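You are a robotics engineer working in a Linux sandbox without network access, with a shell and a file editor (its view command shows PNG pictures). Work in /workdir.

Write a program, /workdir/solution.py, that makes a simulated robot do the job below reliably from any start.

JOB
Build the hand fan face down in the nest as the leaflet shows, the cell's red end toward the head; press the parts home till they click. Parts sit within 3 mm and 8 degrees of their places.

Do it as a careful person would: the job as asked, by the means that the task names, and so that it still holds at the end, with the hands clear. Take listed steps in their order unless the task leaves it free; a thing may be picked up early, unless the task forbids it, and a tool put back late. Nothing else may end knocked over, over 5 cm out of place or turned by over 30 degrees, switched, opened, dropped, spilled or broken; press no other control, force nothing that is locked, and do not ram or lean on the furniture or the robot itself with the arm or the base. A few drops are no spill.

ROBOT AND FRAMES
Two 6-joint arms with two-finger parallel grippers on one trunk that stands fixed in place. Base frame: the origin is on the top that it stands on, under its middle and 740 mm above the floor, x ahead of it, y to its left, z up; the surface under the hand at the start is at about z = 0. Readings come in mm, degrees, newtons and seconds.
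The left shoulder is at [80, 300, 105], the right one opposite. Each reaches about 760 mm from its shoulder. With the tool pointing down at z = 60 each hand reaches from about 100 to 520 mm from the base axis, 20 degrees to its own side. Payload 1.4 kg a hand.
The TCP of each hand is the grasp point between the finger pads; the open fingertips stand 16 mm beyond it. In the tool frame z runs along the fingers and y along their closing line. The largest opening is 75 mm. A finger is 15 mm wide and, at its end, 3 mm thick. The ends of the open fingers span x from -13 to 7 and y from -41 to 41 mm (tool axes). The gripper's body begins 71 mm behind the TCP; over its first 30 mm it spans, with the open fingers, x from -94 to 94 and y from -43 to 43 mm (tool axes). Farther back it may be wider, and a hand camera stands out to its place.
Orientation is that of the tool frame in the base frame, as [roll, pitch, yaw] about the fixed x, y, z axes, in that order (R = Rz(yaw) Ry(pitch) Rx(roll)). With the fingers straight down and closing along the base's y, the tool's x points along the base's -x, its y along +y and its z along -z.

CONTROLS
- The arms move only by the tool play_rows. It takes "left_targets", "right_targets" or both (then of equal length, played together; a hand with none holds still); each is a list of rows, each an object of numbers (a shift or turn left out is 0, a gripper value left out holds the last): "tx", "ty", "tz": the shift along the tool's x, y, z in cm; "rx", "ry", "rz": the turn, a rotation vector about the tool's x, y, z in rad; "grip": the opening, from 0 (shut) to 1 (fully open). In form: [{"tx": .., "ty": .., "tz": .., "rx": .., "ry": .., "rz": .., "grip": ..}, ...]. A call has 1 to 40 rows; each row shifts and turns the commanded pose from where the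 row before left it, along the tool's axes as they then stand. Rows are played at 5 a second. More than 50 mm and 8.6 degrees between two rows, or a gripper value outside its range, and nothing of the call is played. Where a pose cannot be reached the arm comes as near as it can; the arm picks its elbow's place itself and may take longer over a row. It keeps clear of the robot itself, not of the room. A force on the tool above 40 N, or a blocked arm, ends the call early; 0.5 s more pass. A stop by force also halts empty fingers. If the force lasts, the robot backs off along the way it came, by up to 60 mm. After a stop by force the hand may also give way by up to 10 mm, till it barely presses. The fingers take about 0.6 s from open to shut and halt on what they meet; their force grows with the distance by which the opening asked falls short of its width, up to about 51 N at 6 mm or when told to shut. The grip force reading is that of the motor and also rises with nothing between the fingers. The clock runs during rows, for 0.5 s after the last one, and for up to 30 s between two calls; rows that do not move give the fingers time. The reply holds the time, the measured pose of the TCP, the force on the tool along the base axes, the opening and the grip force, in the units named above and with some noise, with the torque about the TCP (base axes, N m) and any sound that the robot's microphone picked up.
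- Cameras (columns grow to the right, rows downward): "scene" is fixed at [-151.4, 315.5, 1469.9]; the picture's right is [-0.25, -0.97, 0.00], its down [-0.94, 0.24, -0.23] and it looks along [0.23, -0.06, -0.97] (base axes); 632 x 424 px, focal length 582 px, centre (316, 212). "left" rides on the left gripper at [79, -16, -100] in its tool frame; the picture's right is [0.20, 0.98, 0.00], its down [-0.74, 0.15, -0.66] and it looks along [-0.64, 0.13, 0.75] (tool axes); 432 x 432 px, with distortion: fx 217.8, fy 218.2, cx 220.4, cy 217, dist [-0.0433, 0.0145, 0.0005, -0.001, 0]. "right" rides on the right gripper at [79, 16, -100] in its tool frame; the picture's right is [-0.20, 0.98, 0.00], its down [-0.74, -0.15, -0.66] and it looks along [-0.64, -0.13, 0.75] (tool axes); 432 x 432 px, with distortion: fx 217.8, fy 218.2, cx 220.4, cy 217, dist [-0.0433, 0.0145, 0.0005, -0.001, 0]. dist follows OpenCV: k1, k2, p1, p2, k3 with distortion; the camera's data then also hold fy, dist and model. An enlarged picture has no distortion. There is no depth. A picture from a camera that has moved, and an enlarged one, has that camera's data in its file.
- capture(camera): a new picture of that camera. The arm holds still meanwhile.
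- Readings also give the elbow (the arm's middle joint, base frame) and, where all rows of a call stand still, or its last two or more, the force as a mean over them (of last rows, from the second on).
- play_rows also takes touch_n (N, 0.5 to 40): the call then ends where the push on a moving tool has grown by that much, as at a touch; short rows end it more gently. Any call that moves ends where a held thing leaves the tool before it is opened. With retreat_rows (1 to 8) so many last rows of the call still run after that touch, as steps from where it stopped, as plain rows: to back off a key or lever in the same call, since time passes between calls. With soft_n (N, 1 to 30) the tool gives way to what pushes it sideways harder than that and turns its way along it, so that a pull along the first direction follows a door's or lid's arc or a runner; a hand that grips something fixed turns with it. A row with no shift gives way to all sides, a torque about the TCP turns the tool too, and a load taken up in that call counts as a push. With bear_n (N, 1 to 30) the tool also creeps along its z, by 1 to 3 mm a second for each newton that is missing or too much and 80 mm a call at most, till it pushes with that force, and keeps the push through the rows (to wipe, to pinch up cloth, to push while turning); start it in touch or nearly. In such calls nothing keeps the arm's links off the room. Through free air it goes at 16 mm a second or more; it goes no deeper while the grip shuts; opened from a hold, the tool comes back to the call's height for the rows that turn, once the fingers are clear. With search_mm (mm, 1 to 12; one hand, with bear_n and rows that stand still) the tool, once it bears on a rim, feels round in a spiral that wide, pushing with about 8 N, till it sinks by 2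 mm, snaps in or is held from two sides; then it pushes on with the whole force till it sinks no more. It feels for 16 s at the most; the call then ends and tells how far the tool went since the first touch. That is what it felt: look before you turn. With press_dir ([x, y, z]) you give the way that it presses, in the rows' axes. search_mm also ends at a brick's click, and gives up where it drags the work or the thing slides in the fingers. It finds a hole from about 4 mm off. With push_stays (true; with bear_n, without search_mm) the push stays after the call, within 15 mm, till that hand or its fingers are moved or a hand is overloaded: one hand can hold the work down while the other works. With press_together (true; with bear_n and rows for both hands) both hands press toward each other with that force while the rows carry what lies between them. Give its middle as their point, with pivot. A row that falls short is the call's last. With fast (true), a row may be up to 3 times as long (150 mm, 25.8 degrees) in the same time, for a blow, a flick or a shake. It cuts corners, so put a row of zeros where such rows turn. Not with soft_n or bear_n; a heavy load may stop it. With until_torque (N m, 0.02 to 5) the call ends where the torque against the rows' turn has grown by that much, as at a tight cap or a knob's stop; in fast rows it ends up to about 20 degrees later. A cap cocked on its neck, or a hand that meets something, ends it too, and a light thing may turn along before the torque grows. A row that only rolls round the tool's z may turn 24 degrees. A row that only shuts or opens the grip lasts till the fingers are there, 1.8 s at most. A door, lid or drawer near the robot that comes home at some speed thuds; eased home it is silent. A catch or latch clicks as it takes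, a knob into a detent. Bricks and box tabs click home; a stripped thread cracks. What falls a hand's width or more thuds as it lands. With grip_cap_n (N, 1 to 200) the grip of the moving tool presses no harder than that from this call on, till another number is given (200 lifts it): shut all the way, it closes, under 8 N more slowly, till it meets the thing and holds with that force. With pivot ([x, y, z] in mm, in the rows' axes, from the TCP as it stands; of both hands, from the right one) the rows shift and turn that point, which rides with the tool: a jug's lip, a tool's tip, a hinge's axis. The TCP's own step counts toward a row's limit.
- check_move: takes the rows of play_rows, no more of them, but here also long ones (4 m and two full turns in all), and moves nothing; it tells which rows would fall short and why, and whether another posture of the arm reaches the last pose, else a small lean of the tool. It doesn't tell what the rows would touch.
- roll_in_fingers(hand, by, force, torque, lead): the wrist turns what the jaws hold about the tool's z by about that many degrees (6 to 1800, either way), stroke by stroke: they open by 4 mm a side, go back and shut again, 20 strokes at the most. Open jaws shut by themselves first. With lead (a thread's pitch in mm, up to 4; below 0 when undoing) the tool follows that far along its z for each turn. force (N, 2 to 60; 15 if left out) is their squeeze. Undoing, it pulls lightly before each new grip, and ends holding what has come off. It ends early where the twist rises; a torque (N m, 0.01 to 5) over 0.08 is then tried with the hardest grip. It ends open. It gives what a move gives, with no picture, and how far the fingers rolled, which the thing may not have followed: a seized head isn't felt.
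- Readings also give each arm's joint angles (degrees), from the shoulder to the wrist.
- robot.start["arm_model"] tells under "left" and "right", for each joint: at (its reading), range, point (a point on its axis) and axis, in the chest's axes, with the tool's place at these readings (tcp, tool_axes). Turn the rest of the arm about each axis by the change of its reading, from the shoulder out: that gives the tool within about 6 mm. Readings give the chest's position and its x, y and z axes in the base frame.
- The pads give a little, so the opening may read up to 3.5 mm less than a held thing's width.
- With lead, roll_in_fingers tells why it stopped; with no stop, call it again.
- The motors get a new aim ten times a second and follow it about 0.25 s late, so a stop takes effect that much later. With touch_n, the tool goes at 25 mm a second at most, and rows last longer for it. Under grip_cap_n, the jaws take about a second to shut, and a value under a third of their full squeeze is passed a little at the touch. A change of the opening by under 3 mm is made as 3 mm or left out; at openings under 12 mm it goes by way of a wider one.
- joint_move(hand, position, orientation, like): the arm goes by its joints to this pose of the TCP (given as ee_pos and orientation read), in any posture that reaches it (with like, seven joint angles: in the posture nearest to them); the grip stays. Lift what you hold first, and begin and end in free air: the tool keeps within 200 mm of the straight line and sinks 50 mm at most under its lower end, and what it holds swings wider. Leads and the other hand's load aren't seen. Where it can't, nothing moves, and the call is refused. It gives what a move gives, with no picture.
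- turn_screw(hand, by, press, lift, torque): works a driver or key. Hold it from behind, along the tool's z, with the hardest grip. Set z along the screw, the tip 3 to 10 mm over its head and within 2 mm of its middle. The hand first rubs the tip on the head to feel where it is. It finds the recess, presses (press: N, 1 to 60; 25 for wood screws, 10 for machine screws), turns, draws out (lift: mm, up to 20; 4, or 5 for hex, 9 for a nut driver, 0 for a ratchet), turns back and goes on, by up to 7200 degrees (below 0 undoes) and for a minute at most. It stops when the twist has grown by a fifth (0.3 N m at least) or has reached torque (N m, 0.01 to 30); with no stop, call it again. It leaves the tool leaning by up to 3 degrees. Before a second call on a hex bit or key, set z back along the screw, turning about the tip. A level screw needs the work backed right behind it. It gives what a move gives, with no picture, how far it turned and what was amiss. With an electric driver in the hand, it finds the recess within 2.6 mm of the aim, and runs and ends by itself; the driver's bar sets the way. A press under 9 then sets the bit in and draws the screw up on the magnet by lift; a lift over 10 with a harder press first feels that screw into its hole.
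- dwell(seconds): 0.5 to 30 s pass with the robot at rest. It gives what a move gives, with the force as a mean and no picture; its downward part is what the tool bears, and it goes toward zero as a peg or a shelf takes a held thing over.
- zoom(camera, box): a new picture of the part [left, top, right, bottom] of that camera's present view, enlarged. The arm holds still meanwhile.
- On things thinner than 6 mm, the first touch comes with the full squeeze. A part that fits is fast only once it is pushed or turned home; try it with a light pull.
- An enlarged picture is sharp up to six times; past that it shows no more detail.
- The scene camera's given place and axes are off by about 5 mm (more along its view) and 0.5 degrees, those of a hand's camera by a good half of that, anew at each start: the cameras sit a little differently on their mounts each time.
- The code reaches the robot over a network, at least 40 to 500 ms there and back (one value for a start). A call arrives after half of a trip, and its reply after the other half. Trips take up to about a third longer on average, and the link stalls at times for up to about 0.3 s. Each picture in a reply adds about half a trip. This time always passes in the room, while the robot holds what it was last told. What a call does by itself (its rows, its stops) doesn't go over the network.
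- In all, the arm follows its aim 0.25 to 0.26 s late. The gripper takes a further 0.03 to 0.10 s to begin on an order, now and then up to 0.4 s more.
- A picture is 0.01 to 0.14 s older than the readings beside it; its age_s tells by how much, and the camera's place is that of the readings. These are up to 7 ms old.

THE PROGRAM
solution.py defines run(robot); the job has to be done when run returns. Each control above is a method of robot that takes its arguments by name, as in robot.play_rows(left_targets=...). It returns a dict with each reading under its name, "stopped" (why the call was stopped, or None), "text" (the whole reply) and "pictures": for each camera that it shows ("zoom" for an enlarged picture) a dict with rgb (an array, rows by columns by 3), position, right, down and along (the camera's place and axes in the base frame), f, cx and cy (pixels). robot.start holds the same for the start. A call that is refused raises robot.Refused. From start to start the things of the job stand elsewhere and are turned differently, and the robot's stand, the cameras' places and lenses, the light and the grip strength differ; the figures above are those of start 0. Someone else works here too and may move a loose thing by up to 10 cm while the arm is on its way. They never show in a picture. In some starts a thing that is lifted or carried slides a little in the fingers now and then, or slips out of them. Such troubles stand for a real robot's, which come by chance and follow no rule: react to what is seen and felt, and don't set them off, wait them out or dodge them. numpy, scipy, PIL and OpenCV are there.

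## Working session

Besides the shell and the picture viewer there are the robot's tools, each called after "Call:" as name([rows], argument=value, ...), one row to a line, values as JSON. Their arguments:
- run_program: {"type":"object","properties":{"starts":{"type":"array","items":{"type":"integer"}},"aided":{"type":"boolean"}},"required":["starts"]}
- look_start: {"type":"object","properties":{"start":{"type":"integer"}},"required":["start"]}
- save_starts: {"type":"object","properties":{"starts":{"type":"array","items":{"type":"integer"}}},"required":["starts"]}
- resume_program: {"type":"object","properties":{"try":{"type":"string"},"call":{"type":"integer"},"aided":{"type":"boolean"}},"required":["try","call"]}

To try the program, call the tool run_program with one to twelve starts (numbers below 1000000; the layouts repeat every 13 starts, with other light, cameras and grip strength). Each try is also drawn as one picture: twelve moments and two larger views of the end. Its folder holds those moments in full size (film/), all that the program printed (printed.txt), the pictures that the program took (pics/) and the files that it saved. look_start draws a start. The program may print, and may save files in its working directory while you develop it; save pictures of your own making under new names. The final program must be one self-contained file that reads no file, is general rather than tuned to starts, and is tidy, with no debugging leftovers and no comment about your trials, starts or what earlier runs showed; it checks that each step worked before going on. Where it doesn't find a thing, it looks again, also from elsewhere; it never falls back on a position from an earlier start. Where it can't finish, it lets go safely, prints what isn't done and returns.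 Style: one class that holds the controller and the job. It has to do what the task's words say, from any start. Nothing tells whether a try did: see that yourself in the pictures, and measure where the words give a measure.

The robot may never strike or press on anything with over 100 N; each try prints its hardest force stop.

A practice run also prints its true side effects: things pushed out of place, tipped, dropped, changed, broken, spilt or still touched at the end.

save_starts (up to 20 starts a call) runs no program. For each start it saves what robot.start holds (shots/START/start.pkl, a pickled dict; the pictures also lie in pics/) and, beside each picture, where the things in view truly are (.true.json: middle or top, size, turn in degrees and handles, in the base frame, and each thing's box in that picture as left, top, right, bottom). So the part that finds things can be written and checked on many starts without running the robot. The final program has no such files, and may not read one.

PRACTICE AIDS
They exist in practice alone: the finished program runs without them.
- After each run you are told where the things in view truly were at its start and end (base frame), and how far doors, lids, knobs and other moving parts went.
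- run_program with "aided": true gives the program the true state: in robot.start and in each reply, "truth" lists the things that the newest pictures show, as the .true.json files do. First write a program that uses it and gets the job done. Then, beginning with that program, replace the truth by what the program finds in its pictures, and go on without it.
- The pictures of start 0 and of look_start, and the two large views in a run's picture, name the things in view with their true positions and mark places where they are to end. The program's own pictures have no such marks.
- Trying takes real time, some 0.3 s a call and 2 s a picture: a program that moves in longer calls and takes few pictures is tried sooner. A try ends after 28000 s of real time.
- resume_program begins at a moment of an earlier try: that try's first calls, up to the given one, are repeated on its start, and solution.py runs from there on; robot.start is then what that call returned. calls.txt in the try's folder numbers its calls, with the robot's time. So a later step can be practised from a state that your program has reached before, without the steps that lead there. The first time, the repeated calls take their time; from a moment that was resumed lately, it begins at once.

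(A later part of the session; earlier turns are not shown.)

```bash
cd /workdir; cat src/c_models.py src/d_arm.py
```

```text
# ---------------------------------------------------------------- models


def nest():
    plate = loft([[(-49.35 + e, -164.4 + e, z), (49.35 - e, -164.4 + e, z), (49.35 - e, 44.15 - e, z),
                   (-49.35 + e, 44.15 - e, z)] for e, z in ((0, 8.9), (0, 9.3), (0.7, 10))])
    cheek = prism([(17.5, 22.9), (23.9, 22.9), (23.9, 30.7), (19.5, 33.1), (17.5, 30.4)], -118, -104.2, (0, 2, 1))
    return solid([plate, lathe([(30, 10), (37, 10), (37, 16.9), (31.8, 16.9), (30, 14.85)]),
                  box(-23.9, 23.9, -118, -104.2, 10, 22.9), *mirrored(cheek), box(-7.8, 7.8, -158, -148.3, 10, 32.15),
                  *[disc(4.2, 10, 12, (x, y), 12) for x in (-41.15, 41.15) for y in (-156.2, 35.7)]],
                 [box(-49.3, 49.3, -164.3, 44.1, 0, 8.9)])


PEDESTALS = (-50, 0, 50)


def pallet():
    return solid([box(-75, 75, -28, 28, 0, 5)], [box(x - 6, x + 6, -6, 6, 5, 14) for x in PEDESTALS])


def mast():
    pole = moved(disc(23, 0, 700), pose([0, 0, 90]) @ spin("y", -17))
    return solid([disc(53, 0, 68), disc(37, 68, 102), pole])


def housing():
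    foot = [(27.55, 4.9), (25.4, 4.9), (25.4, 0), (28.3, 0), (29.5, 1.25)]
    rim = [(29.5, 26), (28.25, 26), (27.55, 24.7), (27.55, 22.1), (24.45, 22.1), (24.45, 20.3), (27.55, 20.3)]
    post = prism([(10.4, 6.25), (11.8, 6.25), (11.8, 11.95), (10.4, 10.65)], 7, 11.8, (0, 2, 1))
    return solid([lathe(foot + rim, -50.2, 230.2, 40), lathe(foot + [(29.5, 12.8), (27.55, 12.8)], 230.2, 309.8, 10),
                  disc(18.05, 0, 6.25, sides=40), *repeated(mirrored(post), 4)])


def tile():
    return solid([box(-10.05, 10.05, -10.05, 10.05, 0.15, 3.85)])


def heat_sink():
    fins = [m for y, x in ((4, 8.6), (6, 7.4), (8, 5.2)) for m in mirrored(box(x, 10, y - 0.4, y + 0.4, 8.95, 9))]
    cup = lathe([(7.86, 3), (8.66, 3), (9.65, 8.95), (9.65, 9), (8.66, 9), (7.86, 7.95)], sides=32)
    return solid([box(-10, 10, -10, 10, 0, 2.95), cup, *repeated(fins, 4)], [tube(8, 9.55, 2.95, 8.9, sides=16)])


def motor():
    return solid([turned([(7, 0), (7.6, 0.6), (7.6, 2.45)]), disc(7.6, 2.45, 13.25), disc(0.9, 13.25, 21, sides=20)])


def rotor():
    blade = loft([[(r * np.cos(a), r * np.sin(a), 1.9 + 11.1 * s + e)
                   for r, e in ((8.3, -0.27), (12.5, -0.27), (19.25, -0.27), (19.25, 0.27), (12.5, 0.27), (8.3, 0.27))
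                   for a in [np.radians(68.75 * s + 0.2 * (r - 19.25))]] for s in np.linspace(0, 1, 7)])
    return solid([turned([(8.97, 0.85), (8.97, 14.4), (8.22, 16.6)]), *repeated([blade], 5)])


def frame():
    pairs = [box(15.27, 17.05, -130.45, -21.5, 4.8, 13), box(9.82, 14.87, -113.25, -59.15, 2, 9.84),
             *[box(9.82, 14.87, y - 0.92, y + 0.92, 9.84, 11.87) for y in (-76.85, -93.8)],
             *[box(13.93, 15.27, y - 3.9, y + 3.9, 9.84, 15.3) for y in (-58.15, -102.4)]]
    return solid([lathe([(23, 9), (27, 9), (27, 14.2), (26.35, 17), (23, 17)], -76.1, 256.1, 44),
                  tube(23, 27, 9, 12, first=256.1, last=283.9, sides=4), *[m for pair in pairs for m in mirrored(pair)],
                  box(-13.5, 13.5, -52.6, -27.15, 2, 8.6), box(-9, 9, -28.8, -27.6, 8.6, 11.55),
                  *[box(-3, 3, y - 0.3, y + 0.3, 4.8, 15.1) for y in (-53.35, -120.15)],
                  box(-15.27, 15.27, -121.6, -120.4, 2, 13), box(-10.2, 10.2, -124.57, -121.9, 9.1, 12.8),
                  box(-10.2, 10.2, -130.45, -127.5, 9.1, 12.8)],
                 [box(-15.27, 15.27, -130.35, -25, 1, 2), box(-10.1, 10.1, -130.35, -121.9, 2, 9.1)])


def board():
    return solid([box(-13, 13, -11, 11, 0, 1.05), box(-5.8, 5.8, -5.8, 5.8, 1.05, 9.2),
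                  box(-12.15, -7.65, -3.95, 3.95, 1.05, 4.45), box(7.65, 12.5, -4.25, 4.25, 1.05, 3.9),
                  box(-5, 3, 7.2, 10.15, 1.05, 2.5)])


def cell():
    halves = [(8.4, -32.45), (9.2, -31.65), (9.2, 21.3)], [(9.2, 21.3), (9.2, 31.65), (8.4, 32.45)]
    return solid([moved(turned(profile), pose([0, 0, 9.2]) @ spin("x", -90)) for profile in halves])


def clamp():
    return solid([box(-12.5, 12.5, -7.1, 7.1, 10.4, 11.4), *mirrored(box(9.9, 12.5, -7.1, 7.1, 0, 10.4))])


def wire_loop():
    bow = [(12.8 * np.cos(a), 11.9 * np.sin(a) - 1.4, 2) for a in np.linspace(np.pi, 2 * np.pi, 13)]
    shape = solid([wire([(-12.8, 16, 2), *bow, (12.8, 16, 2)]), *mirrored(wire([(8.7, 15.1, 2), (11.4, 15.1, 2)]))])
    shape.gleam = 1.1
    return shape


def shell():
    drum = lathe([(28.05, 0), (29.5, 0), (29.5, 31), (28.1, 31), (27.4, 30.15), (27.4, 24.3), (24.35, 24.3),
                  (24.35, 22.4), (28.05, 22.4)])
    steps = [box(-x, x, -124.5, -27.8, *z) for x, z in ((16.9, (0, 8)), (15.37, (8, 9.7)), (13.45, (9.7, 11.65)))]
    return solid([drum, *steps, box(-10.45, 10.45, -130.5, -124.5, 0, 11.65),
                  *mirrored(box(29.5, 30.65, -1.8, 1.8, -14.2, 13.15))])


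def grille():
    return solid([tube(24.87, 27, 1.4, 4.2), turned([(7, 3.7), (7, 12), (6.05, 13)])])


def trim_ring():
    return solid([lathe([(24.33, 0.2), (26, 0.2), (26, 3.6), (29.5, 3.6), (29.5, 9.75), (28.4, 11), (26.3, 11),
                         (24.33, 8.3)])])


TIP = 16.0
DOWN = pose(R=np.diag([-1.0, 1.0, -1.0]))
# Cross-sections of a finger: distance from its tip, back edge (tool x), inner and outer face (from the opening).
FINGER = np.array([(0, -6.3, 0, 2.5), (1, -7.2, 0, 3.05), (27, -28, 0.3, 7.6), (50, -49, 3, 17), (76, -94, 3, 27)])


def fingers(width, margin=0.0, sections=FINGER):
    m, w = margin, width / 2
    V, F = loft([[(x - m, w + a - m, z), (6.5 + m, w + a - m, z), (6.5 + m, w + b + m, z), (x - m, w + b + m, z)]
                 for d, x, a, b in sections for z in [TIP - d + m * (d == 0)]])
    return [(V, F), (V * [1, -1, 1], F[:, ::-1])]


def gripper(width, margin):
    return solid(fingers(width, margin) + [box(-94, 12, -70, 70, -95, -56), box(-80, 5, -45, 45, -200, -95)])


# ---------------------------------------------------------------- the parts, in the leaflet's order


def holds(tip, width, headings=(0,), leans=(0,), slack=9):
    """Grasps with the middle of the fingertips at a point of the part; at heading 0 they close along its y."""
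    return [SimpleNamespace(pose=pose(tip) @ spin("z", a) @ DOWN @ spin("y", lean) @ pose([0, 0, -TIP]), width=width,
                            opening=min(width + slack, 74), lean=abs(lean)) for a in headings for lean in leans]


def leaning(grasp, lean):
    """The grasp with the hand leaning further about its closing line, and a little higher for it."""
    T = pose([0, 0, 3.5 * abs(np.sin(np.radians(lean)))]) @ grasp.pose @ pose([0, 0, TIP]) @ spin("y", lean)
    return SimpleNamespace(**{**vars(grasp), "pose": T @ pose([0, 0, -TIP]), "lean": abs(lean)})


def narrowed(grasp):
    """The grasp for a tight spot."""
    return SimpleNamespace(**{**vars(grasp), "opening": grasp.width + 4})


def new_part(name, shape, period=360, **more):
    """A thing that looks the same after each period of turn about its z.

    host, seat: the nest or the earlier part that takes it, and its place there. entries: heights above the seat
    at which it meets its guides. catch: height at which it waits to be clicked home. short: height at which the
    fingers have to let go. twist: how far it may sit turned. grasps: holds to fit it with. handles: more holds to move it with. presses: where
    fingertips push it home. squeeze: grip force (N). rests: how it can lie.
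    tint: a colour test and points that pass it."""
    low, high = shape.V.min(0), shape.V.max(0)
    usual = dict(catch=0, short=0, twist=7, handles=[], squeeze=200, rests=[np.eye(4)], tint=None, near=None, fell=None)
    return SimpleNamespace(name=name, shape=shape, period=period, turns=[spin("z", a) for a in range(0, 360, period)],
                           middle=(low + high) / 2, radius=np.linalg.norm(shape.V - (low + high) / 2, axis=1).max(),
                           **{**usual, **more})


def new_parts():
    along, across, any_way = (0, 180), (90, 270), range(0, 360, 30)
    square, round_ = 90, 15
    return [
        new_part("front housing", housing(), host="nest", seat=(0, 0, 8.8), entries=[7.7], twist=1.2,
                 grasps=holds((0, 0, 12), 59, (60, 75, 90, 105, 120, 240, 255, 270, 285, 300), (0, 15, -15), 14),
                 presses=[holds((0, 0, 26), 55.5, (70, 90, 110, 250, 270, 290))]),
        new_part("cooler tile", tile(), square, host="front housing", seat=(0, 0, 6.25), entries=[5.7], short=3.5,
                 tint=(pale, *grid([-3, 3], [-3, 3], [3.85])),
                 grasps=holds((0, 0, 1.3), 20), presses=[holds((0, 0, 4), 0)]),
        new_part("heat sink", heat_sink(), square, host="front housing", seat=(0, 0, 10.25), entries=[2], catch=0.7,
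                 grasps=holds((0, 0, 3.5), 20), presses=[holds((0, 0, 9), 15, (0, 30, 60))]),
        new_part("motor", motor(), round_, host="heat sink", seat=(0, 0, 3), entries=[6], catch=2,
                 rests=[np.eye(4), pose([0, 0, 7.6]) @ spin("x", 90)],
                 grasps=holds((0, 0, 7.5), 15), presses=[holds((0, 0, 13), 6)]),
        new_part("rotor", rotor(), 72, host="motor", seat=(0, 0, 14), entries=[7], catch=2,
                 grasps=holds((0, 0, 13.3), 18, (0, 18, 36, 54)), presses=[holds((0, 0, 16.6), 0, (0, 36))]),
        new_part("frame", frame(), host="nest", seat=(0, 0, 23), entries=[10, 4.5], catch=1,
                 grasps=holds((0, -55, 6), 34, across, (0, 15, -15)), handles=holds((0, -85, 6), 34, across),
                 presses=[holds((0, 0, 17), 47, (60, 90, 120, 240, 270, 300))]),
        new_part("driver board", board(), host="frame", seat=(0, -40.6, 8.6), entries=[6.5], catch=1.5,
                 tint=(red, *grid([-10.3], [-2, 0, 2], [4.45])), presses=[holds((0, 0, 9.2), 0, any_way)],
                 grasps=holds((0, 0, 5.3), 11.6, across, slack=7) + holds((0, 0, 4), 11.6, along, slack=7)),
        new_part("cell", cell(), host="frame", seat=(0, -86.75, 2), entries=[13], catch=5,
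                 tint=(red, *grid([-4, 0, 4], [26.5], [18])),
                 grasps=holds((0, 0, 7), 18, across), presses=[holds((0, 0, 18.4), 0, any_way)],
                 handles=holds((0, -22, 4), 18, across) + holds((0, 21, 4), 18, across)),
        new_part("cell clamp", clamp(), 180, host="frame", seat=(0, -85.3, 9.84), entries=[3.5], catch=1,
                 grasps=holds((0, 0, 5), 25, [90]), handles=holds((0, 0, 6), 14.2),
                 presses=[holds((0, 0, 11.4), 0, any_way)]),
        new_part("wire loop", wire_loop(), host="frame", seat=(0, -141.2, 8.5), entries=[4], catch=1,
                 grasps=holds((0, 1, -0.5), 28.6, across, (0, 15, -15)) + holds((0, 1, 0.3), 28.6, across),
                 presses=[holds((0, 6, 3.5), 23, across)]),
        new_part("back shell", shell(), host="frame", seat=(0, 0, 13), entries=[14.5, 5], catch=2.4, squeeze=12,
                 rests=[pose([0, 0, 14.7]) @ spin("x", 6.3)],
                 grasps=holds((0, -66, 2), 33.8, [90], (0, -15)) + holds((0, -48, 2), 33.8, [270], (0, 15, -15)),
                 presses=[holds((0, 0, 31), 55.5, any_way), holds((0, -85, 11.65), 15, any_way)]),
        new_part("grille", grille(), round_, host="back shell", seat=(0, 0, 24.3), entries=[7],
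                 grasps=holds((0, 0, 6.5), 14), presses=[holds((0, 0, 13), 0)]),
        new_part("trim ring", trim_ring(), round_, host="back shell", seat=(0, 0, 27.4), entries=[4], catch=1.5,
                 squeeze=20, grasps=holds((0, 0, 5), 59, slack=14), presses=[holds((0, 0, 11), 52)])]


# ---------------------------------------------------------------- the arms

SHOULDER = (20.0, 105.0)
LINKS = np.array([264.0, 252.25, 74.0])
ELBOW_SET = 13.76
WRIST_TO_TCP = np.array([44.0, 0.0, 166.3])
LIMITS = np.array([(-148, 148), (-88, 118), (22, 175), (-88, 88), (-88, 88), (-118, 118)], float)
FRICTION = np.array([0.21, 0.55, 0.5, 0.31, 0.41, 0.37])
BACKLASH = np.array([0.15, 0, 0, 0.05, 0.05, 0])
STIFFNESS = np.array([80, 80, 80, 10, 10, 10]) * 1000 * (np.pi / 180) ** 2


def arm_chain(build, q):
    """Shoulder, elbow, wrist pitch joint and wrist centre for the joint angles q.

    The build tells where the arm stands and how the tool sits on its flange."""
    pitch = np.radians([q[1], q[1] + q[2] - ELBOW_SET, q[1] + q[2] + q[3]])
    out = np.cumsum([SHOULDER[0], *LINKS * np.sin(pitch)])
    up = np.cumsum([SHOULDER[1], *LINKS * np.cos(pitch)])
    return apply(build.stand, np.array([out * np.cos(np.radians(q[0])), out * np.sin(np.radians(q[0])), up]).T)


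def tool_pose(build, q):
    a = np.radians(q)
    R = build.stand[:3, :3] @ turn([0, 0, a[0]]) @ turn([0, a[1:4].sum(), 0]) @ turn([a[4], 0, 0]) @ turn([0, 0, a[5]])
    return pose(arm_chain(build, q)[-1] + R @ WRIST_TO_TCP, R) @ build.flange


def joint_angles(build, T):
    """Joint angles for a tool pose; out of reach they touch or leave LIMITS."""
    T = inv(build.stand) @ T @ inv(build.flange)
    x, y, z = T[:3, 3] - T[:3, :3] @ WRIST_TO_TCP
    swing = np.arctan2(y, x)
    M = turn([0, 0, -swing]) @ T[:3, :3]
    pitch = np.arctan2(M[0, 2], M[2, 2]) % (2 * np.pi)
    out, up = np.hypot(x, y) - SHOULDER[0] - LINKS[2] * np.sin(pitch), z - SHOULDER[1] - LINKS[2] * np.cos(pitch)
    a, b = LINKS[:2]
    bend = np.arccos(min(max((out ** 2 + up ** 2 - a ** 2 - b ** 2) / (2 * a * b), -1), 1))
    bend = max(bend, np.radians(LIMITS[2, 0] - ELBOW_SET))
    shoulder = np.arctan2(out, up) - np.arctan2(b * np.sin(bend), a + b * np.cos(bend))
    elbow = bend + np.radians(ELBOW_SET)
    return np.degrees([swing, shoulder, elbow, pitch - shoulder - elbow, -np.arcsin(min(max(M[1, 2], -1), 1)),
                       np.arctan2(M[1, 0], M[1, 1])])


def jacobian(build, q, point):
    """How a point that rides with the tool moves for a degree of each joint."""
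    local = apply(inv(tool_pose(build, q)), point)
    return np.array([apply(tool_pose(build, q + d), local) - point for d in np.eye(6) / 100]).T * 100


def room_in_joints(q):
    return min((q - LIMITS[:, 0]).min(), (LIMITS[:, 1] - q).min())


def straight(A, B, step, turn_step=6.0):
    """Poses from A (left out) to B along a straight line."""
    d = offset(A, B)
    n = int(max(np.linalg.norm(d[:3]) / step, np.degrees(np.linalg.norm(d[3:])) / turn_step)) + 1
    return [nudged(A, d * k / n) for k in range(1, n + 1)]


def grid(xs, ys, zs):
    return np.stack(np.meshgrid(xs, ys, zs), -1).reshape(-1, 3)


def finger_points():
    """Points on one finger, with its inner face at y = 0."""
    points = []
    for d in (0, 1.5, 3, 5, 7, 9, 12, 15, 19, 23, 28, 34, 41, 50, 58, 67, 76):
        back, inner, outer = (np.interp(d, FINGER[:, 0], FINGER[:, k]) for k in (1, 2, 3))
        back = min(back, -6.3 - 0.94 * d)
        points.append(grid(np.linspace(back, 6.5, 9 + (d > 8) * 5), np.linspace(inner, outer, 3), [TIP - d]))
    return np.vstack(points)


FINGER_POINTS = finger_points()
BALL = unit(np.array([p for p in grid(*[(-1, -0.4, 0.4, 1)] * 3) if np.abs(p).max() == 1]))
HAND_POINTS = np.vstack([grid([20, 40, 58, 79, 100], [-36, -12, 12, 36], [-84, -125]),
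                         *[BALL * 38 + [-44, 0, z] for z in (-125, -166)]])
BODY_POINTS = grid(np.linspace(-94, 8, 8), np.linspace(-1, 1, 9), [-60, -95])


def arm_points(build, q, T, width):
    """Points on the hand's body, the wrist and the forearm."""
    _, elbow, pitch_joint, wrist = arm_chain(build, q)
    outward = np.cross(pitch_joint - wrist, [np.sin(np.radians(q[0])), -np.cos(np.radians(q[0])), 0]) / LINKS[2]
    balls = [wrist + 45 * outward, pitch_joint, *[pitch_joint + (elbow - pitch_joint) * s for s in (0.25, 0.5)]]
    body = BODY_POINTS * [1, max(45, width / 2 + 28), 1]
    return np.vstack([apply(T, HAND_POINTS), apply(T, body), *[BALL * 42 + p for p in balls]])


def room_from_self(arm, q, T, width):
    """How far the hand is from the limit that the robot keeps round the arm's own foot and upper arm."""
    finger = FINGER_POINTS[::4] + [0, width / 2, 0]
    body = grid([-94, -64, -35, -6], [-44, 0, 44], [-60, -95])
    points = apply(T, np.vstack([finger, finger * [1, -1, 1], body, [77.5, -16 * arm.outward, -115]]))
    radii = np.append(np.zeros(len(points) - 1), 17)
    foot = np.linalg.norm((np.abs(points - [*arm.base, 0]) - [8.5, 84, 46.5]).clip(0), axis=1) - 26
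    shoulder, elbow = arm_chain(arm.build, q)[:2]
    share = ((points - shoulder) @ (elbow - shoulder) / LINKS[0] ** 2).clip(0, 1)
    upper = np.linalg.norm(points - shoulder - share[:, None] * (elbow - shoulder), axis=1) - 47
    return (np.minimum(foot, upper) - radii).min()


# ---------------------------------------------------------------- the bench as a map of heights

MAP_CORNER, MAP_SIZE = np.array([-300, -850]), (1000, 1700)
MAT_CELL = 4
TALL = 400.0


def cells(points):
    """Map rows and columns of points."""
    index = np.clip(np.rint(points[..., :2] - MAP_CORNER).astype(int), 0, np.array(MAP_SIZE) - 1)
    return index[..., 0], index[..., 1]


def round_kernel(radius):
    return cv2.getStructuringElement(cv2.MORPH_ELLIPSE, (2 * radius + 1,) * 2)


def paint_heights(heights, shape, T):
    corners = apply(T, shape.V)[shape.F[shape.normal @ T[2, :3] > 0.02]]
    layer = np.full_like(heights, -1)
    tops = corners[..., 2].max(1)
    pixels = np.rint((corners[..., :2] - MAP_CORNER)[..., ::-1] * 8).astype(np.int32)
    for k in np.argsort(tops):
        cv2.fillConvexPoly(layer, pixels[k], float(tops[k]), cv2.LINE_8, 3)
    np.maximum(heights, layer, out=heights)


def headroom(heights, points):
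    return (points[:, 2] - heights[cells(points)]).min()


def landed(view, part, T, heights):
    """The pose T moved along the line of sight till the part lies on what is under it."""
    below = cv2.erode(heights.clip(0), round_kernel(1))
    poses = [at_height(view, part, T, T[2, 3] + lift) for lift in np.arange(-8, 8.1, 0.25)]
    return min(poses, key=lambda P: abs(headroom(below, apply(P, part.shape.V))))


def widened(heights):
    """The map as it is and with everything on it widened, by margin."""
    maps = {0: heights, 1: cv2.dilate(heights, round_kernel(1)), 3: cv2.dilate(heights, round_kernel(3))}
    for narrow, wide in ((3, 6), (6, 12), (12, 21)):
        maps[wide] = cv2.dilate(maps[narrow], round_kernel(3), iterations=(wide - narrow) // 3)
    return maps


def mat_points():
    x, y = np.meshgrid(*[np.arange(0, n, MAT_CELL) + c for n, c in zip(MAP_SIZE, MAP_CORNER)], indexing="ij")
    return np.stack([x, y, 0 * x], -1)


def behind_mat(mat, paper, least):
    """Heights beyond the last green seen in each lane: there the cartons stand, and the leaflet that leans back."""
    patches, _ = ndimage.label(ndimage.binary_opening(mat, np.ones((2, 3))))
    mat = (np.bincount(patches.ravel())[patches] > 400) & (patches > 0)
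    rows = np.arange(len(mat))[:, None]
    bulky = ndimage.grey_opening(~mat & (rows * MAT_CELL > least - MAP_CORNER[0]), 110 // MAT_CELL)
    last = ((mat & ~np.logical_or.accumulate(bulky)) * rows).max(0)
    last = ndimage.grey_opening(ndimage.grey_closing(last, 80 // MAT_CELL), 130 // MAT_CELL)
    strip = np.take_along_axis(paper, np.minimum(last + np.arange(1, 6)[:, None], len(mat) - 1), 0).sum(0) > 0
    leaflet = ndimage.binary_erosion(ndimage.binary_opening(ndimage.binary_closing(strip, np.ones(5)), np.ones(60)),
                                     np.ones(9))
    depth = np.arange(MAP_SIZE[0])[:, None] - np.maximum(last * MAT_CELL, least - MAP_CORNER[0]).repeat(MAT_CELL)
    return np.where(depth > 0, np.where(leaflet.repeat(MAT_CELL), np.minimum(15 + 2.8 * depth, TALL), TALL), -1)
```

```bash
cd /workdir; cat src/e_job.py
```

```text
# ---------------------------------------------------------------- the job


class FanBuilder:
    """Controller of both arms and the job that they do."""

    def __init__(self, robot):
        self.robot = robot
        self.arms = [self.new_arm(side) for side in ("left", "right")]
        self.parts = new_parts()
        self.things = {part.name: part for part in [new_part("pallet", pallet(), 180), *self.parts]}
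        self.places = {}
        self.built = {"nest": np.eye(4)}
        self.mast, self.assembly, self.nest, self.nest_sights = mast(), nest(), None, []
        self.mat, self.paper = (np.zeros(mat_points().shape[:2], kind) for kind in (bool, int))
        self.clicks = 0
        self.failed, self.doubts = [], []
        self.random = np.random.default_rng(0)
        self.remap()

    def new_arm(self, side):
        start = self.robot.start
        base = np.add(start["arm_model"][side]["point"][0], start["chest position"])[:2]
        arm = SimpleNamespace(side=side, base=base, outward=np.sign(base[1]), lens=start["pictures"][side], load=None,
                              lead=np.zeros(6), play=np.zeros(6), errors=np.zeros(6), calibrated=False)
        arm.given = arm.build = SimpleNamespace(stand=pose([*base, 0]), flange=np.eye(4))
        self.read(arm, start)
        arm.given_mount = arm.mount = inv(tool_pose(arm.given, arm.q)) @ camera_pose(arm.lens)
        return arm

    # ------------------------------------------------------------ moving

    def read(self, arm, reply):
        T = pose(reply[arm.side + "_ee_pos"], rot("xyz", reply[arm.side + "_orientation"]))
        arm.q, arm.width = joint_angles(arm.given, T), reply[arm.side + "_grip_width"]
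        arm.force = np.array(reply[arm.side + "_wrist_force"])

    def joints(self, arm):
        """True joint angles."""
        return arm.q + arm.play + arm.errors

    def hand(self, arm):
        """True pose of the tool."""
        return tool_pose(arm.build, self.joints(arm))

    def play(self, arm, rows, **options):
        reply = self.robot.play_rows(**{arm.side + "_targets": rows}, **options)
        self.read(arm, reply)
        self.heard(reply) #D
        self.listen(reply)
        if arm.load and (arm.width < arm.load.width / 2 or "left the tool" in reply["text"]):
            part, T = arm.load.part, self.hand(arm) @ arm.load.pose
            arm.lead = np.zeros(6)
            self.forget(part, apply(T, part.middle), T)
            self.let_go(arm, arm.width + 8, 25)
            raise RuntimeError("the %s slipped out of the fingers" % part.name)
        return reply

    def listen(self, reply):
        """Counts the catches that take and those that let go again."""
        for line in reply["text"].splitlines():
            if line.startswith("heard"):
                self.clicks += line.count("snap") + line.count("click") - line.count("pop")

    def command(self, arm, aims, still=0):
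        """Plays joint aims (as the motors read them) as rows. The present aim lies arm.lead ahead of the reading."""
        poses = [tool_pose(arm.given, arm.q + arm.lead)]
        for q in aims:
            poses += straight(poses[-1], tool_pose(arm.given, q), 45, 8.3)
        steps = [np.r_[D[:3, 3] / 10, rotvec(D)].tolist() for A, B in zip(poses, poses[1:]) for D in [inv(A) @ B]]
        rows = [dict(zip(("tx", "ty", "tz", "rx", "ry", "rz"), step)) for step in steps] + [{}] * still
        for first in range(0, len(rows), 40):
            reply = self.play(arm, rows[first:first + 40])
            if reply["stopped"] or "out of reach" in reply["text"]:
                arm.lead = np.zeros(6)
                return False
        arm.lead = aims[-1] - arm.q
        return True

    def follow(self, arm, path):
        """Moves through true joint angles in free air, each joint led by as much as its friction holds it back."""
        aims, lead, before = [], np.zeros(6), self.joints(arm)
        for q in path:
            step, before = q - before, q
            lead = np.clip(lead + step * 8, -FRICTION, FRICTION)
            arm.play = np.where(np.abs(step) > 0.02, -BACKLASH * np.sign(step), arm.play)
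            aims.append(q - arm.errors - arm.play + lead)
        done = self.command(arm, aims, still=1)
        arm.lead = lead * done
        return done

    def slide(self, arm, T, step=15):
        return self.follow(arm, [joint_angles(arm.build, P) for P in straight(self.hand(arm), T, step)])

    def settle(self, arm, T, point=(0, 0, TIP), within=(0.6, 0.3, 0.3, 0.5), tries=8):
        """Brings a point of the tool to where it is at T, using only the joints that move it most finely.

        within: how far off it may stay (mm) for the shoulder and two wrist joints, and (degrees) for the roll."""
        fine = [1, 3, 4, 5]
        for _ in range(tries):
            q, hand = self.joints(arm), self.hand(arm)
            J = jacobian(arm.build, q, apply(hand, point))[:, fine]
            roll = np.degrees(rotvec(inv(hand) @ T)[2])
            roll *= abs(roll) > within[3]
            step = np.linalg.solve(J[:, :3], apply(T, point) - apply(hand, point) - roll * J[:, 3])
            step = np.append(step * (np.abs(step) * np.linalg.norm(J[:, :3], axis=0) > within[:3]), roll)
            print("      settle", apply(T, point) - apply(hand, point), step) #D
            if not step.any():
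                return True
            aim = np.zeros(6)
            aim[fine] = 0.85 * step
            lead = FRICTION * np.sign(aim)
            self.command(arm, [arm.q + aim + lead], still=1)
            arm.lead = lead
        return False

    def dipped(self, arm, q, depth):
        """Joint angles at which the shoulder alone has brought the fingertips lower by the depth."""
        slope = jacobian(arm.build, q, apply(tool_pose(arm.build, q), [0, 0, TIP]))[2, 1]
        return q - np.eye(6)[1] * depth / slope

    def bear(self, arm, T, point, force):
        """Pushes down at a point that rides with the tool: the soft joints are aimed beyond the pose T."""
        q, start = joint_angles(arm.build, T), arm.q + arm.lead
        give = jacobian(arm.build, q, apply(T, point))[2] * -force / STIFFNESS
        aim = q - arm.errors - arm.play + give + np.clip(give, -FRICTION, FRICTION)
        return self.command(arm, np.linspace(start, aim, 2 + int(np.abs(aim - start).max() / 1.2))[1:], still=2)

    def relax(self, arm):
        """Takes the push off, leaving the tool where it is."""
        self.command(arm, np.linspace(arm.q + arm.lead, arm.q, 4)[1:], still=1)

    def grip(self, arm, width, force=200):
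        q = arm.q
        self.play(arm, [{"grip": float(np.clip(width / 75, 0, 1))}], grip_cap_n=force)
        arm.lead = arm.lead + q - arm.q

    # ------------------------------------------------------------ keeping clear

    def remap(self, without=(), also=()):
        """Maps the heights of all that is known."""
        heights = np.float32(behind_mat(self.mat, self.paper, 415))
        paint_heights(heights, self.mast, np.eye(4))
        self.no_mat = cv2.dilate(np.uint8(heights > 0), round_kernel(6))
        foot = solid([box(-36, 36, -100, 100, 0, 20), disc(36, 0, 70)])
        for shape, T in [*[(foot, pose([*arm.base, 0])) for arm in self.arms], *self.standing(without), *also]:
            paint_heights(heights, shape, T)
        self.maps = widened(heights)

    def standing(self, without=()):
        """Shapes and poses of the assembly and the loose things."""
        loose = [(self.things[name].shape, T) for name, T in self.places.items() if name not in without]
        return loose + [(self.assembly, self.nest)] * (self.nest is not None and "nest" not in without)

    def finger_room(self, T, width, margin):
        points = FINGER_POINTS + [0, width / 2, 0]
        return headroom(self.maps[margin], apply(T, np.vstack([points, points * [1, -1, 1]])))

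    def body_room(self, arm, q, T, width, margin):
        points = arm_points(arm.build, q, T, width)
        from_other_arm = np.linalg.norm(points[:, :2] - arm.base * [1, -1], axis=1).min() - 60 - margin
        return min(headroom(self.maps[margin], points), from_other_arm)

    def airy(self, arm, q, margin):
        """Whether the arm and what it holds are clear of everything by the margin."""
        T, gap = tool_pose(arm.build, q), min(margin, 10)
        if room_in_joints(q) < 1 or room_from_self(arm, q, T, arm.width) < 2 + gap / 2:
            return False
        if min(self.body_room(arm, q, T, arm.width, margin), self.finger_room(T, arm.width, margin)) < gap:
            return False
        return arm.load is None or headroom(self.maps[margin], apply(T @ arm.load.pose, arm.load.part.shape.V)) > gap

    def eased(self, arm, T):
        """Joint angles for a pose on the way; where the wrist cannot bend enough, the tool leans outward."""
        return np.minimum(joint_angles(arm.build, T), [np.inf, np.inf, np.inf, 84, np.inf, np.inf])

    def swing(self, arm, a, b):
        """Joint angles from a (left out) to b, the tool keeping to an even slope."""
        heights = [tool_pose(arm.build, q)[2, 3] for q in (a, b)]
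        for n in range(int(np.abs(b - a).max() / 9) + 1, 200):
            poses = [tool_pose(arm.build, a + (b - a) * k / n) for k in range(n + 1)]
            for T, z in zip(poses, np.linspace(*heights, n + 1)):
                T[2, 3] = z
            steps = np.array([offset(A, B) for A, B in zip(poses, poses[1:])])
            if np.linalg.norm(steps[:, :3], axis=1).max() < 32 and np.linalg.norm(steps[:, 3:], axis=1).max() < 0.12:
                return [self.eased(arm, T) for T in poses[1:]]

    def clear_swing(self, arm, a, b, margin):
        return all(self.airy(arm, q, margin) for q in self.swing(arm, a, b)[::-1])

    def rise(self, arm, *poses):
        """Joint angles along straight lines through the poses, the first left out."""
        return [self.eased(arm, T) for A, B in zip(poses, poses[1:]) for T in straight(A, B, 20)]

    def way_out(self, arm, T, height, margin):
        """Joint angles from a pose out into free air: up to the height at least, and if need be toward open space."""
        roll = np.clip(joint_angles(arm.build, T)[5], -100, 100)
        haven = self.post(arm, self.bearing(arm, T[:3, 3]), 240, 130) @ spin("z", roll)
        for share in (0, 0.1, 0.2, 0.4, 0.7, 1):
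            for z in np.arange(max(height, T[2, 3] + 15 * (share > 0)), 220, 12):
                above = raised(T, z - T[2, 3])
                out = nudged(above, share * offset(above, haven))
                if self.airy(arm, self.eased(arm, out), margin):
                    return self.rise(arm, T, above, out)
        return None

    def detour(self, arm, a, b, margin):
        """Stops on a free way between two postures, found among chance postures ever further from the direct one."""
        trees = [[[a]], [[b]]]
        for n in range(500):
            stray = min(1, 0.15 + n / 200) * self.random.uniform(-1, 1, 6) * [220, 220, 100, 0.3, 0.5, 0.8]
            q = self.eased(arm, nudged(tool_pose(arm.build, a + (b - a) * self.random.random()), stray))
            if not self.airy(arm, q, margin):
                continue
            links = []
            for tree in trees:
                nearest = sorted(tree[1:], key=lambda stops: np.abs(stops[-1] - q).sum())[:2]
                for stops in tree[:1] + nearest:
                    if self.clear_swing(arm, stops[-1], q, margin):
                        tree.append(stops + [q])
                        links.append(tree[-1])
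                        break
            if len(links) == 2:
                return links[0] + links[1][-2::-1]
        return None

    def route(self, arm, goal, margin):
        """A free way to the goal: up, across and down, or else round about.

        A load is carried low. An empty hand stays above any loose part, wherever that may lie by now."""
        start, last = self.hand(arm), [joint_angles(arm.build, goal)]
        least = 80 * (np.linalg.norm(offset(start, goal)[:2]) > 40 and not arm.load)
        for height in np.arange(max(least, min(start[2, 3], goal[2, 3])), max(140, start[2, 3], goal[2, 3]) + 13, 12):
            A, B = (raised(T, max(0, height - T[2, 3])) for T in (start, goal))
            a, b = self.eased(arm, A), self.eased(arm, B)
            if self.airy(arm, a, margin) and self.clear_swing(arm, a, b, margin):
                return self.rise(arm, start, A) + self.swing(arm, a, b) + self.rise(arm, B, goal)[:-1] + last
        up, down = (self.way_out(arm, T, least, margin) for T in (start, goal))
        stops = up and down and self.detour(arm, up[-1], down[-1], margin)
        return stops and up + [q for a, b in zip(stops, stops[1:]) for q in self.swing(arm, a, b)] + down[::-1] + last

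    def post(self, arm, bearing, radius, height, lean=0):
        """The tool pointing down, or leaning outward, square to the arm."""
        return pose([*arm.base, height]) @ spin("z", bearing) @ pose([radius, 0, 0]) @ DOWN @ spin("y", -lean)

    def bearing(self, arm, point):
        return np.degrees(np.arctan2(*(point[:2] - arm.base)[::-1]))

    def reach(self, arm, goal):
        """Takes the tool to the goal if there is a free way, and tells whether there was."""
        for other in self.arms:
            if other is not arm and not other.parked:
                self.park(other)
        path = self.route(arm, goal, 12) or self.route(arm, goal, 3) or self.route(arm, goal, 0)
        if path is None:
            print("NO WAY", arm.side, goal.round(4).tolist()) #D
            self.checkpoint("noway") #D
            return False
        path = [q for q, before in zip(path, [self.joints(arm)] + path) if np.abs(q - before).max() > 1e-3]
        arm.parked = False
        if path and not self.follow(arm, path):
            raise RuntimeError("the %s arm was stopped on its way" % arm.side)
        return True

    def travel(self, arm, goal):
        if not self.reach(arm, goal):
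            raise RuntimeError("no free way for the %s arm" % arm.side)

    def park(self, arm):
        self.travel(arm, self.post(arm, 75 * arm.outward, 200, 130))
        arm.parked = True

    # ------------------------------------------------------------ looking

    def zoom(self, camera, centre, half):
        reply = self.robot.zoom(camera=camera, box=[int(v) for v in (*centre - half, *centre + half)])
        self.heard(reply, True) #D
        self.listen(reply)
        return reply["pictures"]["zoom"]

    def look(self, arm, point=None, radius=None):
        """An enlarged picture of a ball round the point, or the whole view."""
        lens = arm.lens
        size = lens["rgb"].shape[0]
        centre, half = np.full(2, size / 2), size / 2
        if point is not None:
            X = apply(inv(self.hand(arm) @ arm.mount), point)
            ray = X[:2] / max(X[2], 1)
            half = int(np.clip(lens["f"] * radius / max(X[2], 1) * np.sqrt(1 + ray @ ray), size / 12, size / 2))
            centre = np.clip(ray * lens["f"] + [lens["cx"], lens["cy"]], half, size - half).astype(int)
        picture = self.zoom(arm.side, centre, half)
        q = joint_angles(arm.given, camera_pose(picture) @ inv(arm.given_mount))
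        arm.lead, arm.q = arm.lead + arm.q - q, q
        view = as_view(picture, self.hand(arm) @ arm.mount)
        view.screens = [(gripper(arm.width, 1.0), self.hand(arm))]
        return view

    def overhead(self, point=None, radius=None):
        """The scene camera's picture of the surroundings of a point, or its whole view."""
        lens = self.robot.start["pictures"]["scene"]
        size = np.array(lens["rgb"].shape[1::-1])
        centre = half = size / 2
        if point is not None:
            view = as_view(lens, camera_pose(lens))
            half = size * np.clip(radius * pixels_per_mm(view, point) / size[1], 1 / 12, 1 / 2)
            centre = np.clip(project(view, point), half, size - half)
        picture = self.zoom("scene", centre, half)
        return as_view(picture, camera_pose(picture))

    def note_mat(self, view, reach):
        """Marks where the view shows bare mat, and votes on whether the rest is paper or cardboard."""
        points = mat_points()
        uv = project(view, points).clip(-9, 9999)
        shown = (np.linalg.norm(points - view.T[:3, 3], axis=-1) < reach) & inside(view, uv)
        shown &= sample(np.float32(cv2.dilate(screened(view), round_kernel(8))), uv) == 0
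        bare = sample(np.float32(green(view, 0.11)), uv) > 0.9
        r, _, b = sample(view.smooth, uv).transpose(2, 0, 1)
        self.mat |= shown & bare
        self.paper += (shown & ~bare) * np.where(r - b > 0.17 * (r + b), -3, r > 110)

    # ------------------------------------------------------------ the nest, and what it tells of the arms

    def spot_nest(self, view, look):
        """Searches a wide view for the nest and checks the best guesses in enlarged ones."""
        guesses = []
        for point in grid([120, 320], range(-400, 401, 200), [0]):
            if inside(view, project(view, point)):
                poses = [pose(point) @ spin("z", a) @ pose([0, 60, 0]) for a in range(0, 360, 6)]
                guesses += [fit([(view, self.assembly)], T, [9, 9, 5, 1, 1, 5], 5, count=400)
                            for T in search(view, self.assembly, poses, 115, 3, keep=2)]
        for guess in sorted(guesses, key=lambda g: -g.gain)[:3]:
            near = look(apply(guess.T, [0, -60, 10]), 140)
            seen = fit([(near, self.assembly)], guess.T, [9, 9, 12, 1, 1, 5], 5)
            print("nest guess", seen.T[:3, 3], heading(seen.T), seen.met) #D
            if seen.met > 0.45:
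                return pose(ground(near, project(near, seen.T[:3, 3])), rot("z", heading(seen.T)))
        return None

    def measure_mount(self, arm):
        """Finds how the camera sits on the hand from the outlines of the fingers."""
        sights = []
        for width in (10, 70):
            self.grip(arm, width)
            for y in {0} if width < 20 else {-width / 2, width / 2}:
                view = self.look(arm, apply(self.hand(arm), [0, y, 8]), 20)
                view.T, view.screens = arm.mount, []
                shape = solid(fingers(arm.width, sections=FINGER[:4]))
                shape.sharp[:] = False
                sights.append((view, shape))
        fits = [fit(sights, pose(depth * arm.mount[:3, 2]), [6, 4, 6, 0.25, 0.25, 0.25], 2.5, expected=np.eye(4))
                for depth in (-8, 0, 8)]
        best = max(fits, key=lambda f: f.met)
        print("mount", arm.side, offset(np.eye(4), best.T).round(3), best.met) #D
        arm.mount = inv(best.T) @ arm.mount
        self.grip(arm, 0)

    def views_of(self, arm, points, lowest, tries):
        """Postures in free air from which the hand's camera has the points in view, not too low in the picture."""
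        found = []
        bounds = (-35, 150, 95, -15, -25, -70), (35, 400, 190, 15, 20, 70)
        for aside, radius, height, *turns in self.random.uniform(*bounds, (tries, 6)):
            T = self.post(arm, self.bearing(arm, points.mean(0)) + aside, radius, height) @ spin("xyz", turns)
            X = apply(inv(T @ arm.mount), points)
            rays = X[:, :2] / np.maximum(X[:, 2:], 1)
            if np.abs(rays).max() < 0.9 and rays[:, 1].max() < lowest and X[:, 2].mean() < 420:
                q = joint_angles(arm.build, T)
                found += [q] * bool(room_in_joints(q) > 4 and self.airy(arm, q, 21))
        return found

    def viewpoints(self, arm, count):
        """Postures, as unlike as may be, that show the nest."""
        found = np.array(self.views_of(arm, apply(self.nest, grid([-50, 50], [-165, 45], [10])), 0.45, 2500))
        if len(found) < count:
            raise RuntimeError("the %s hand cannot get a view of the nest" % arm.side)
        marks = np.c_[found[:, 1:3], found[:, 1:4].sum(1), found[:, 4:]] / [30, 40, 20, 15, 50]
        chosen = [np.argmin(np.linalg.norm(marks - marks.mean(0), axis=1))]
        while len(chosen) < count:
            chosen.append(np.argmax(np.linalg.norm(marks[:, None] - marks[chosen], axis=2).min(1)))
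        return found[chosen[:1] + sorted(chosen[1:], key=lambda k: found[k, 5])]

    def calibrate(self, arm):
        """Looks at the nest from several postures to learn the errors of the arm's readings."""
        for q in self.viewpoints(arm, 8):
            if not (self.airy(arm, q, 6) and self.reach(arm, tool_pose(arm.build, q))):
                continue
            if not arm.calibrated:
                self.measure_mount(arm)
                arm.calibrated = True
            known = sum(sight[0] is arm for sight in self.nest_sights)
            view = self.look(arm, apply(self.nest, [0, -60, 10]), 115 if known else 150)
            self.keep(view, "calib") #D
            guesses = search(view, self.assembly, [self.nest @ spin("z", a) for a in (-6, -3, 0, 3, 6)],
                             20 if known else 55, 2)
            seen = best_fit(view, self.assembly, guesses, [20, 20, 20, 4, 4, 4], 5)
            if seen.met > 0.4:
                spread = 1.5 * seen.spread + spread_of([0.5, 0.5, 0.4, 0.1, 0.1, 0.1])
                weight = np.linalg.cholesky(np.linalg.inv(spread)).T
                self.nest_sights.append((arm, arm.q + arm.play, inv(view.T) @ seen.T, weight))
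                self.solve_errors()
        print(arm.side, "errors", arm.errors, "flange", arm.build.flange[:3, 3], "stand", arm.build.stand[:3, 3], "sights", len(self.nest_sights)) #D
        if sum(sight[0] is arm for sight in self.nest_sights) < 3:
            raise RuntimeError("the %s hand's camera does not recognise the nest" % arm.side)
        self.remap()

    def solve_errors(self):
        """Joint errors, builds and the nest's pose that agree best with all sights of the nest."""
        arms = [arm for arm in self.arms if arm.calibrated]
        sigma = np.r_[0.7, 0.7, 1, 2, 2, 2, 0.7, 0.4, 1.2, np.radians([0.25] * 3), 2, 2, 3, 0.7, 0.7]

        def adopt(x):
            self.nest = pose([x[0], x[1], 0], rot("z", x[2]))
            for arm, values in zip(arms, x[3:].reshape(len(arms), -1) * sigma):
                arm.errors = values[:6]
                arm.build = SimpleNamespace(stand=arm.given.stand @ pose(values[12:15], rot("xy", values[15:])),
                                            flange=pose(values[6:9], turn(values[9:12])))

        def misses(x):
            adopt(x)
            return np.concatenate([x[3:]] + [
                weight @ offset(self.nest, tool_pose(arm.build, q + arm.errors) @ arm.mount @ seen)
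                for arm, q, seen, weight in self.nest_sights])

        start = np.r_[self.nest[:2, 3], heading(self.nest), np.zeros(len(sigma) * len(arms))]
        adopt(least_squares(misses, start, loss="soft_l1", f_scale=2.5).x)

    def get_ready(self):
        """Draws the hands back from the leaflet, finds the nest and gets to know both arms."""
        for arm in self.arms:
            self.slide(arm, self.post(arm, 0, 185, 130), 30)
            arm.parked = True
        for arm in self.arms:
            self.park(arm)
        view = self.overhead()
        rough = self.nest = self.spot_nest(view, self.overhead)
        if rough is None:
            raise RuntimeError("the nest is not to be seen")
        self.note_mat(view, np.inf)
        self.remap()
        self.arms.sort(key=lambda arm: np.linalg.norm(arm.base - self.nest[:2, 3]))
        for arm in self.arms:
            self.calibrate(arm)
        self.mat[:], self.paper[:] = False, 0
        view.T = self.nest @ inv(rough) @ view.T
        self.note_mat(view, np.inf)
        self.remap()
```

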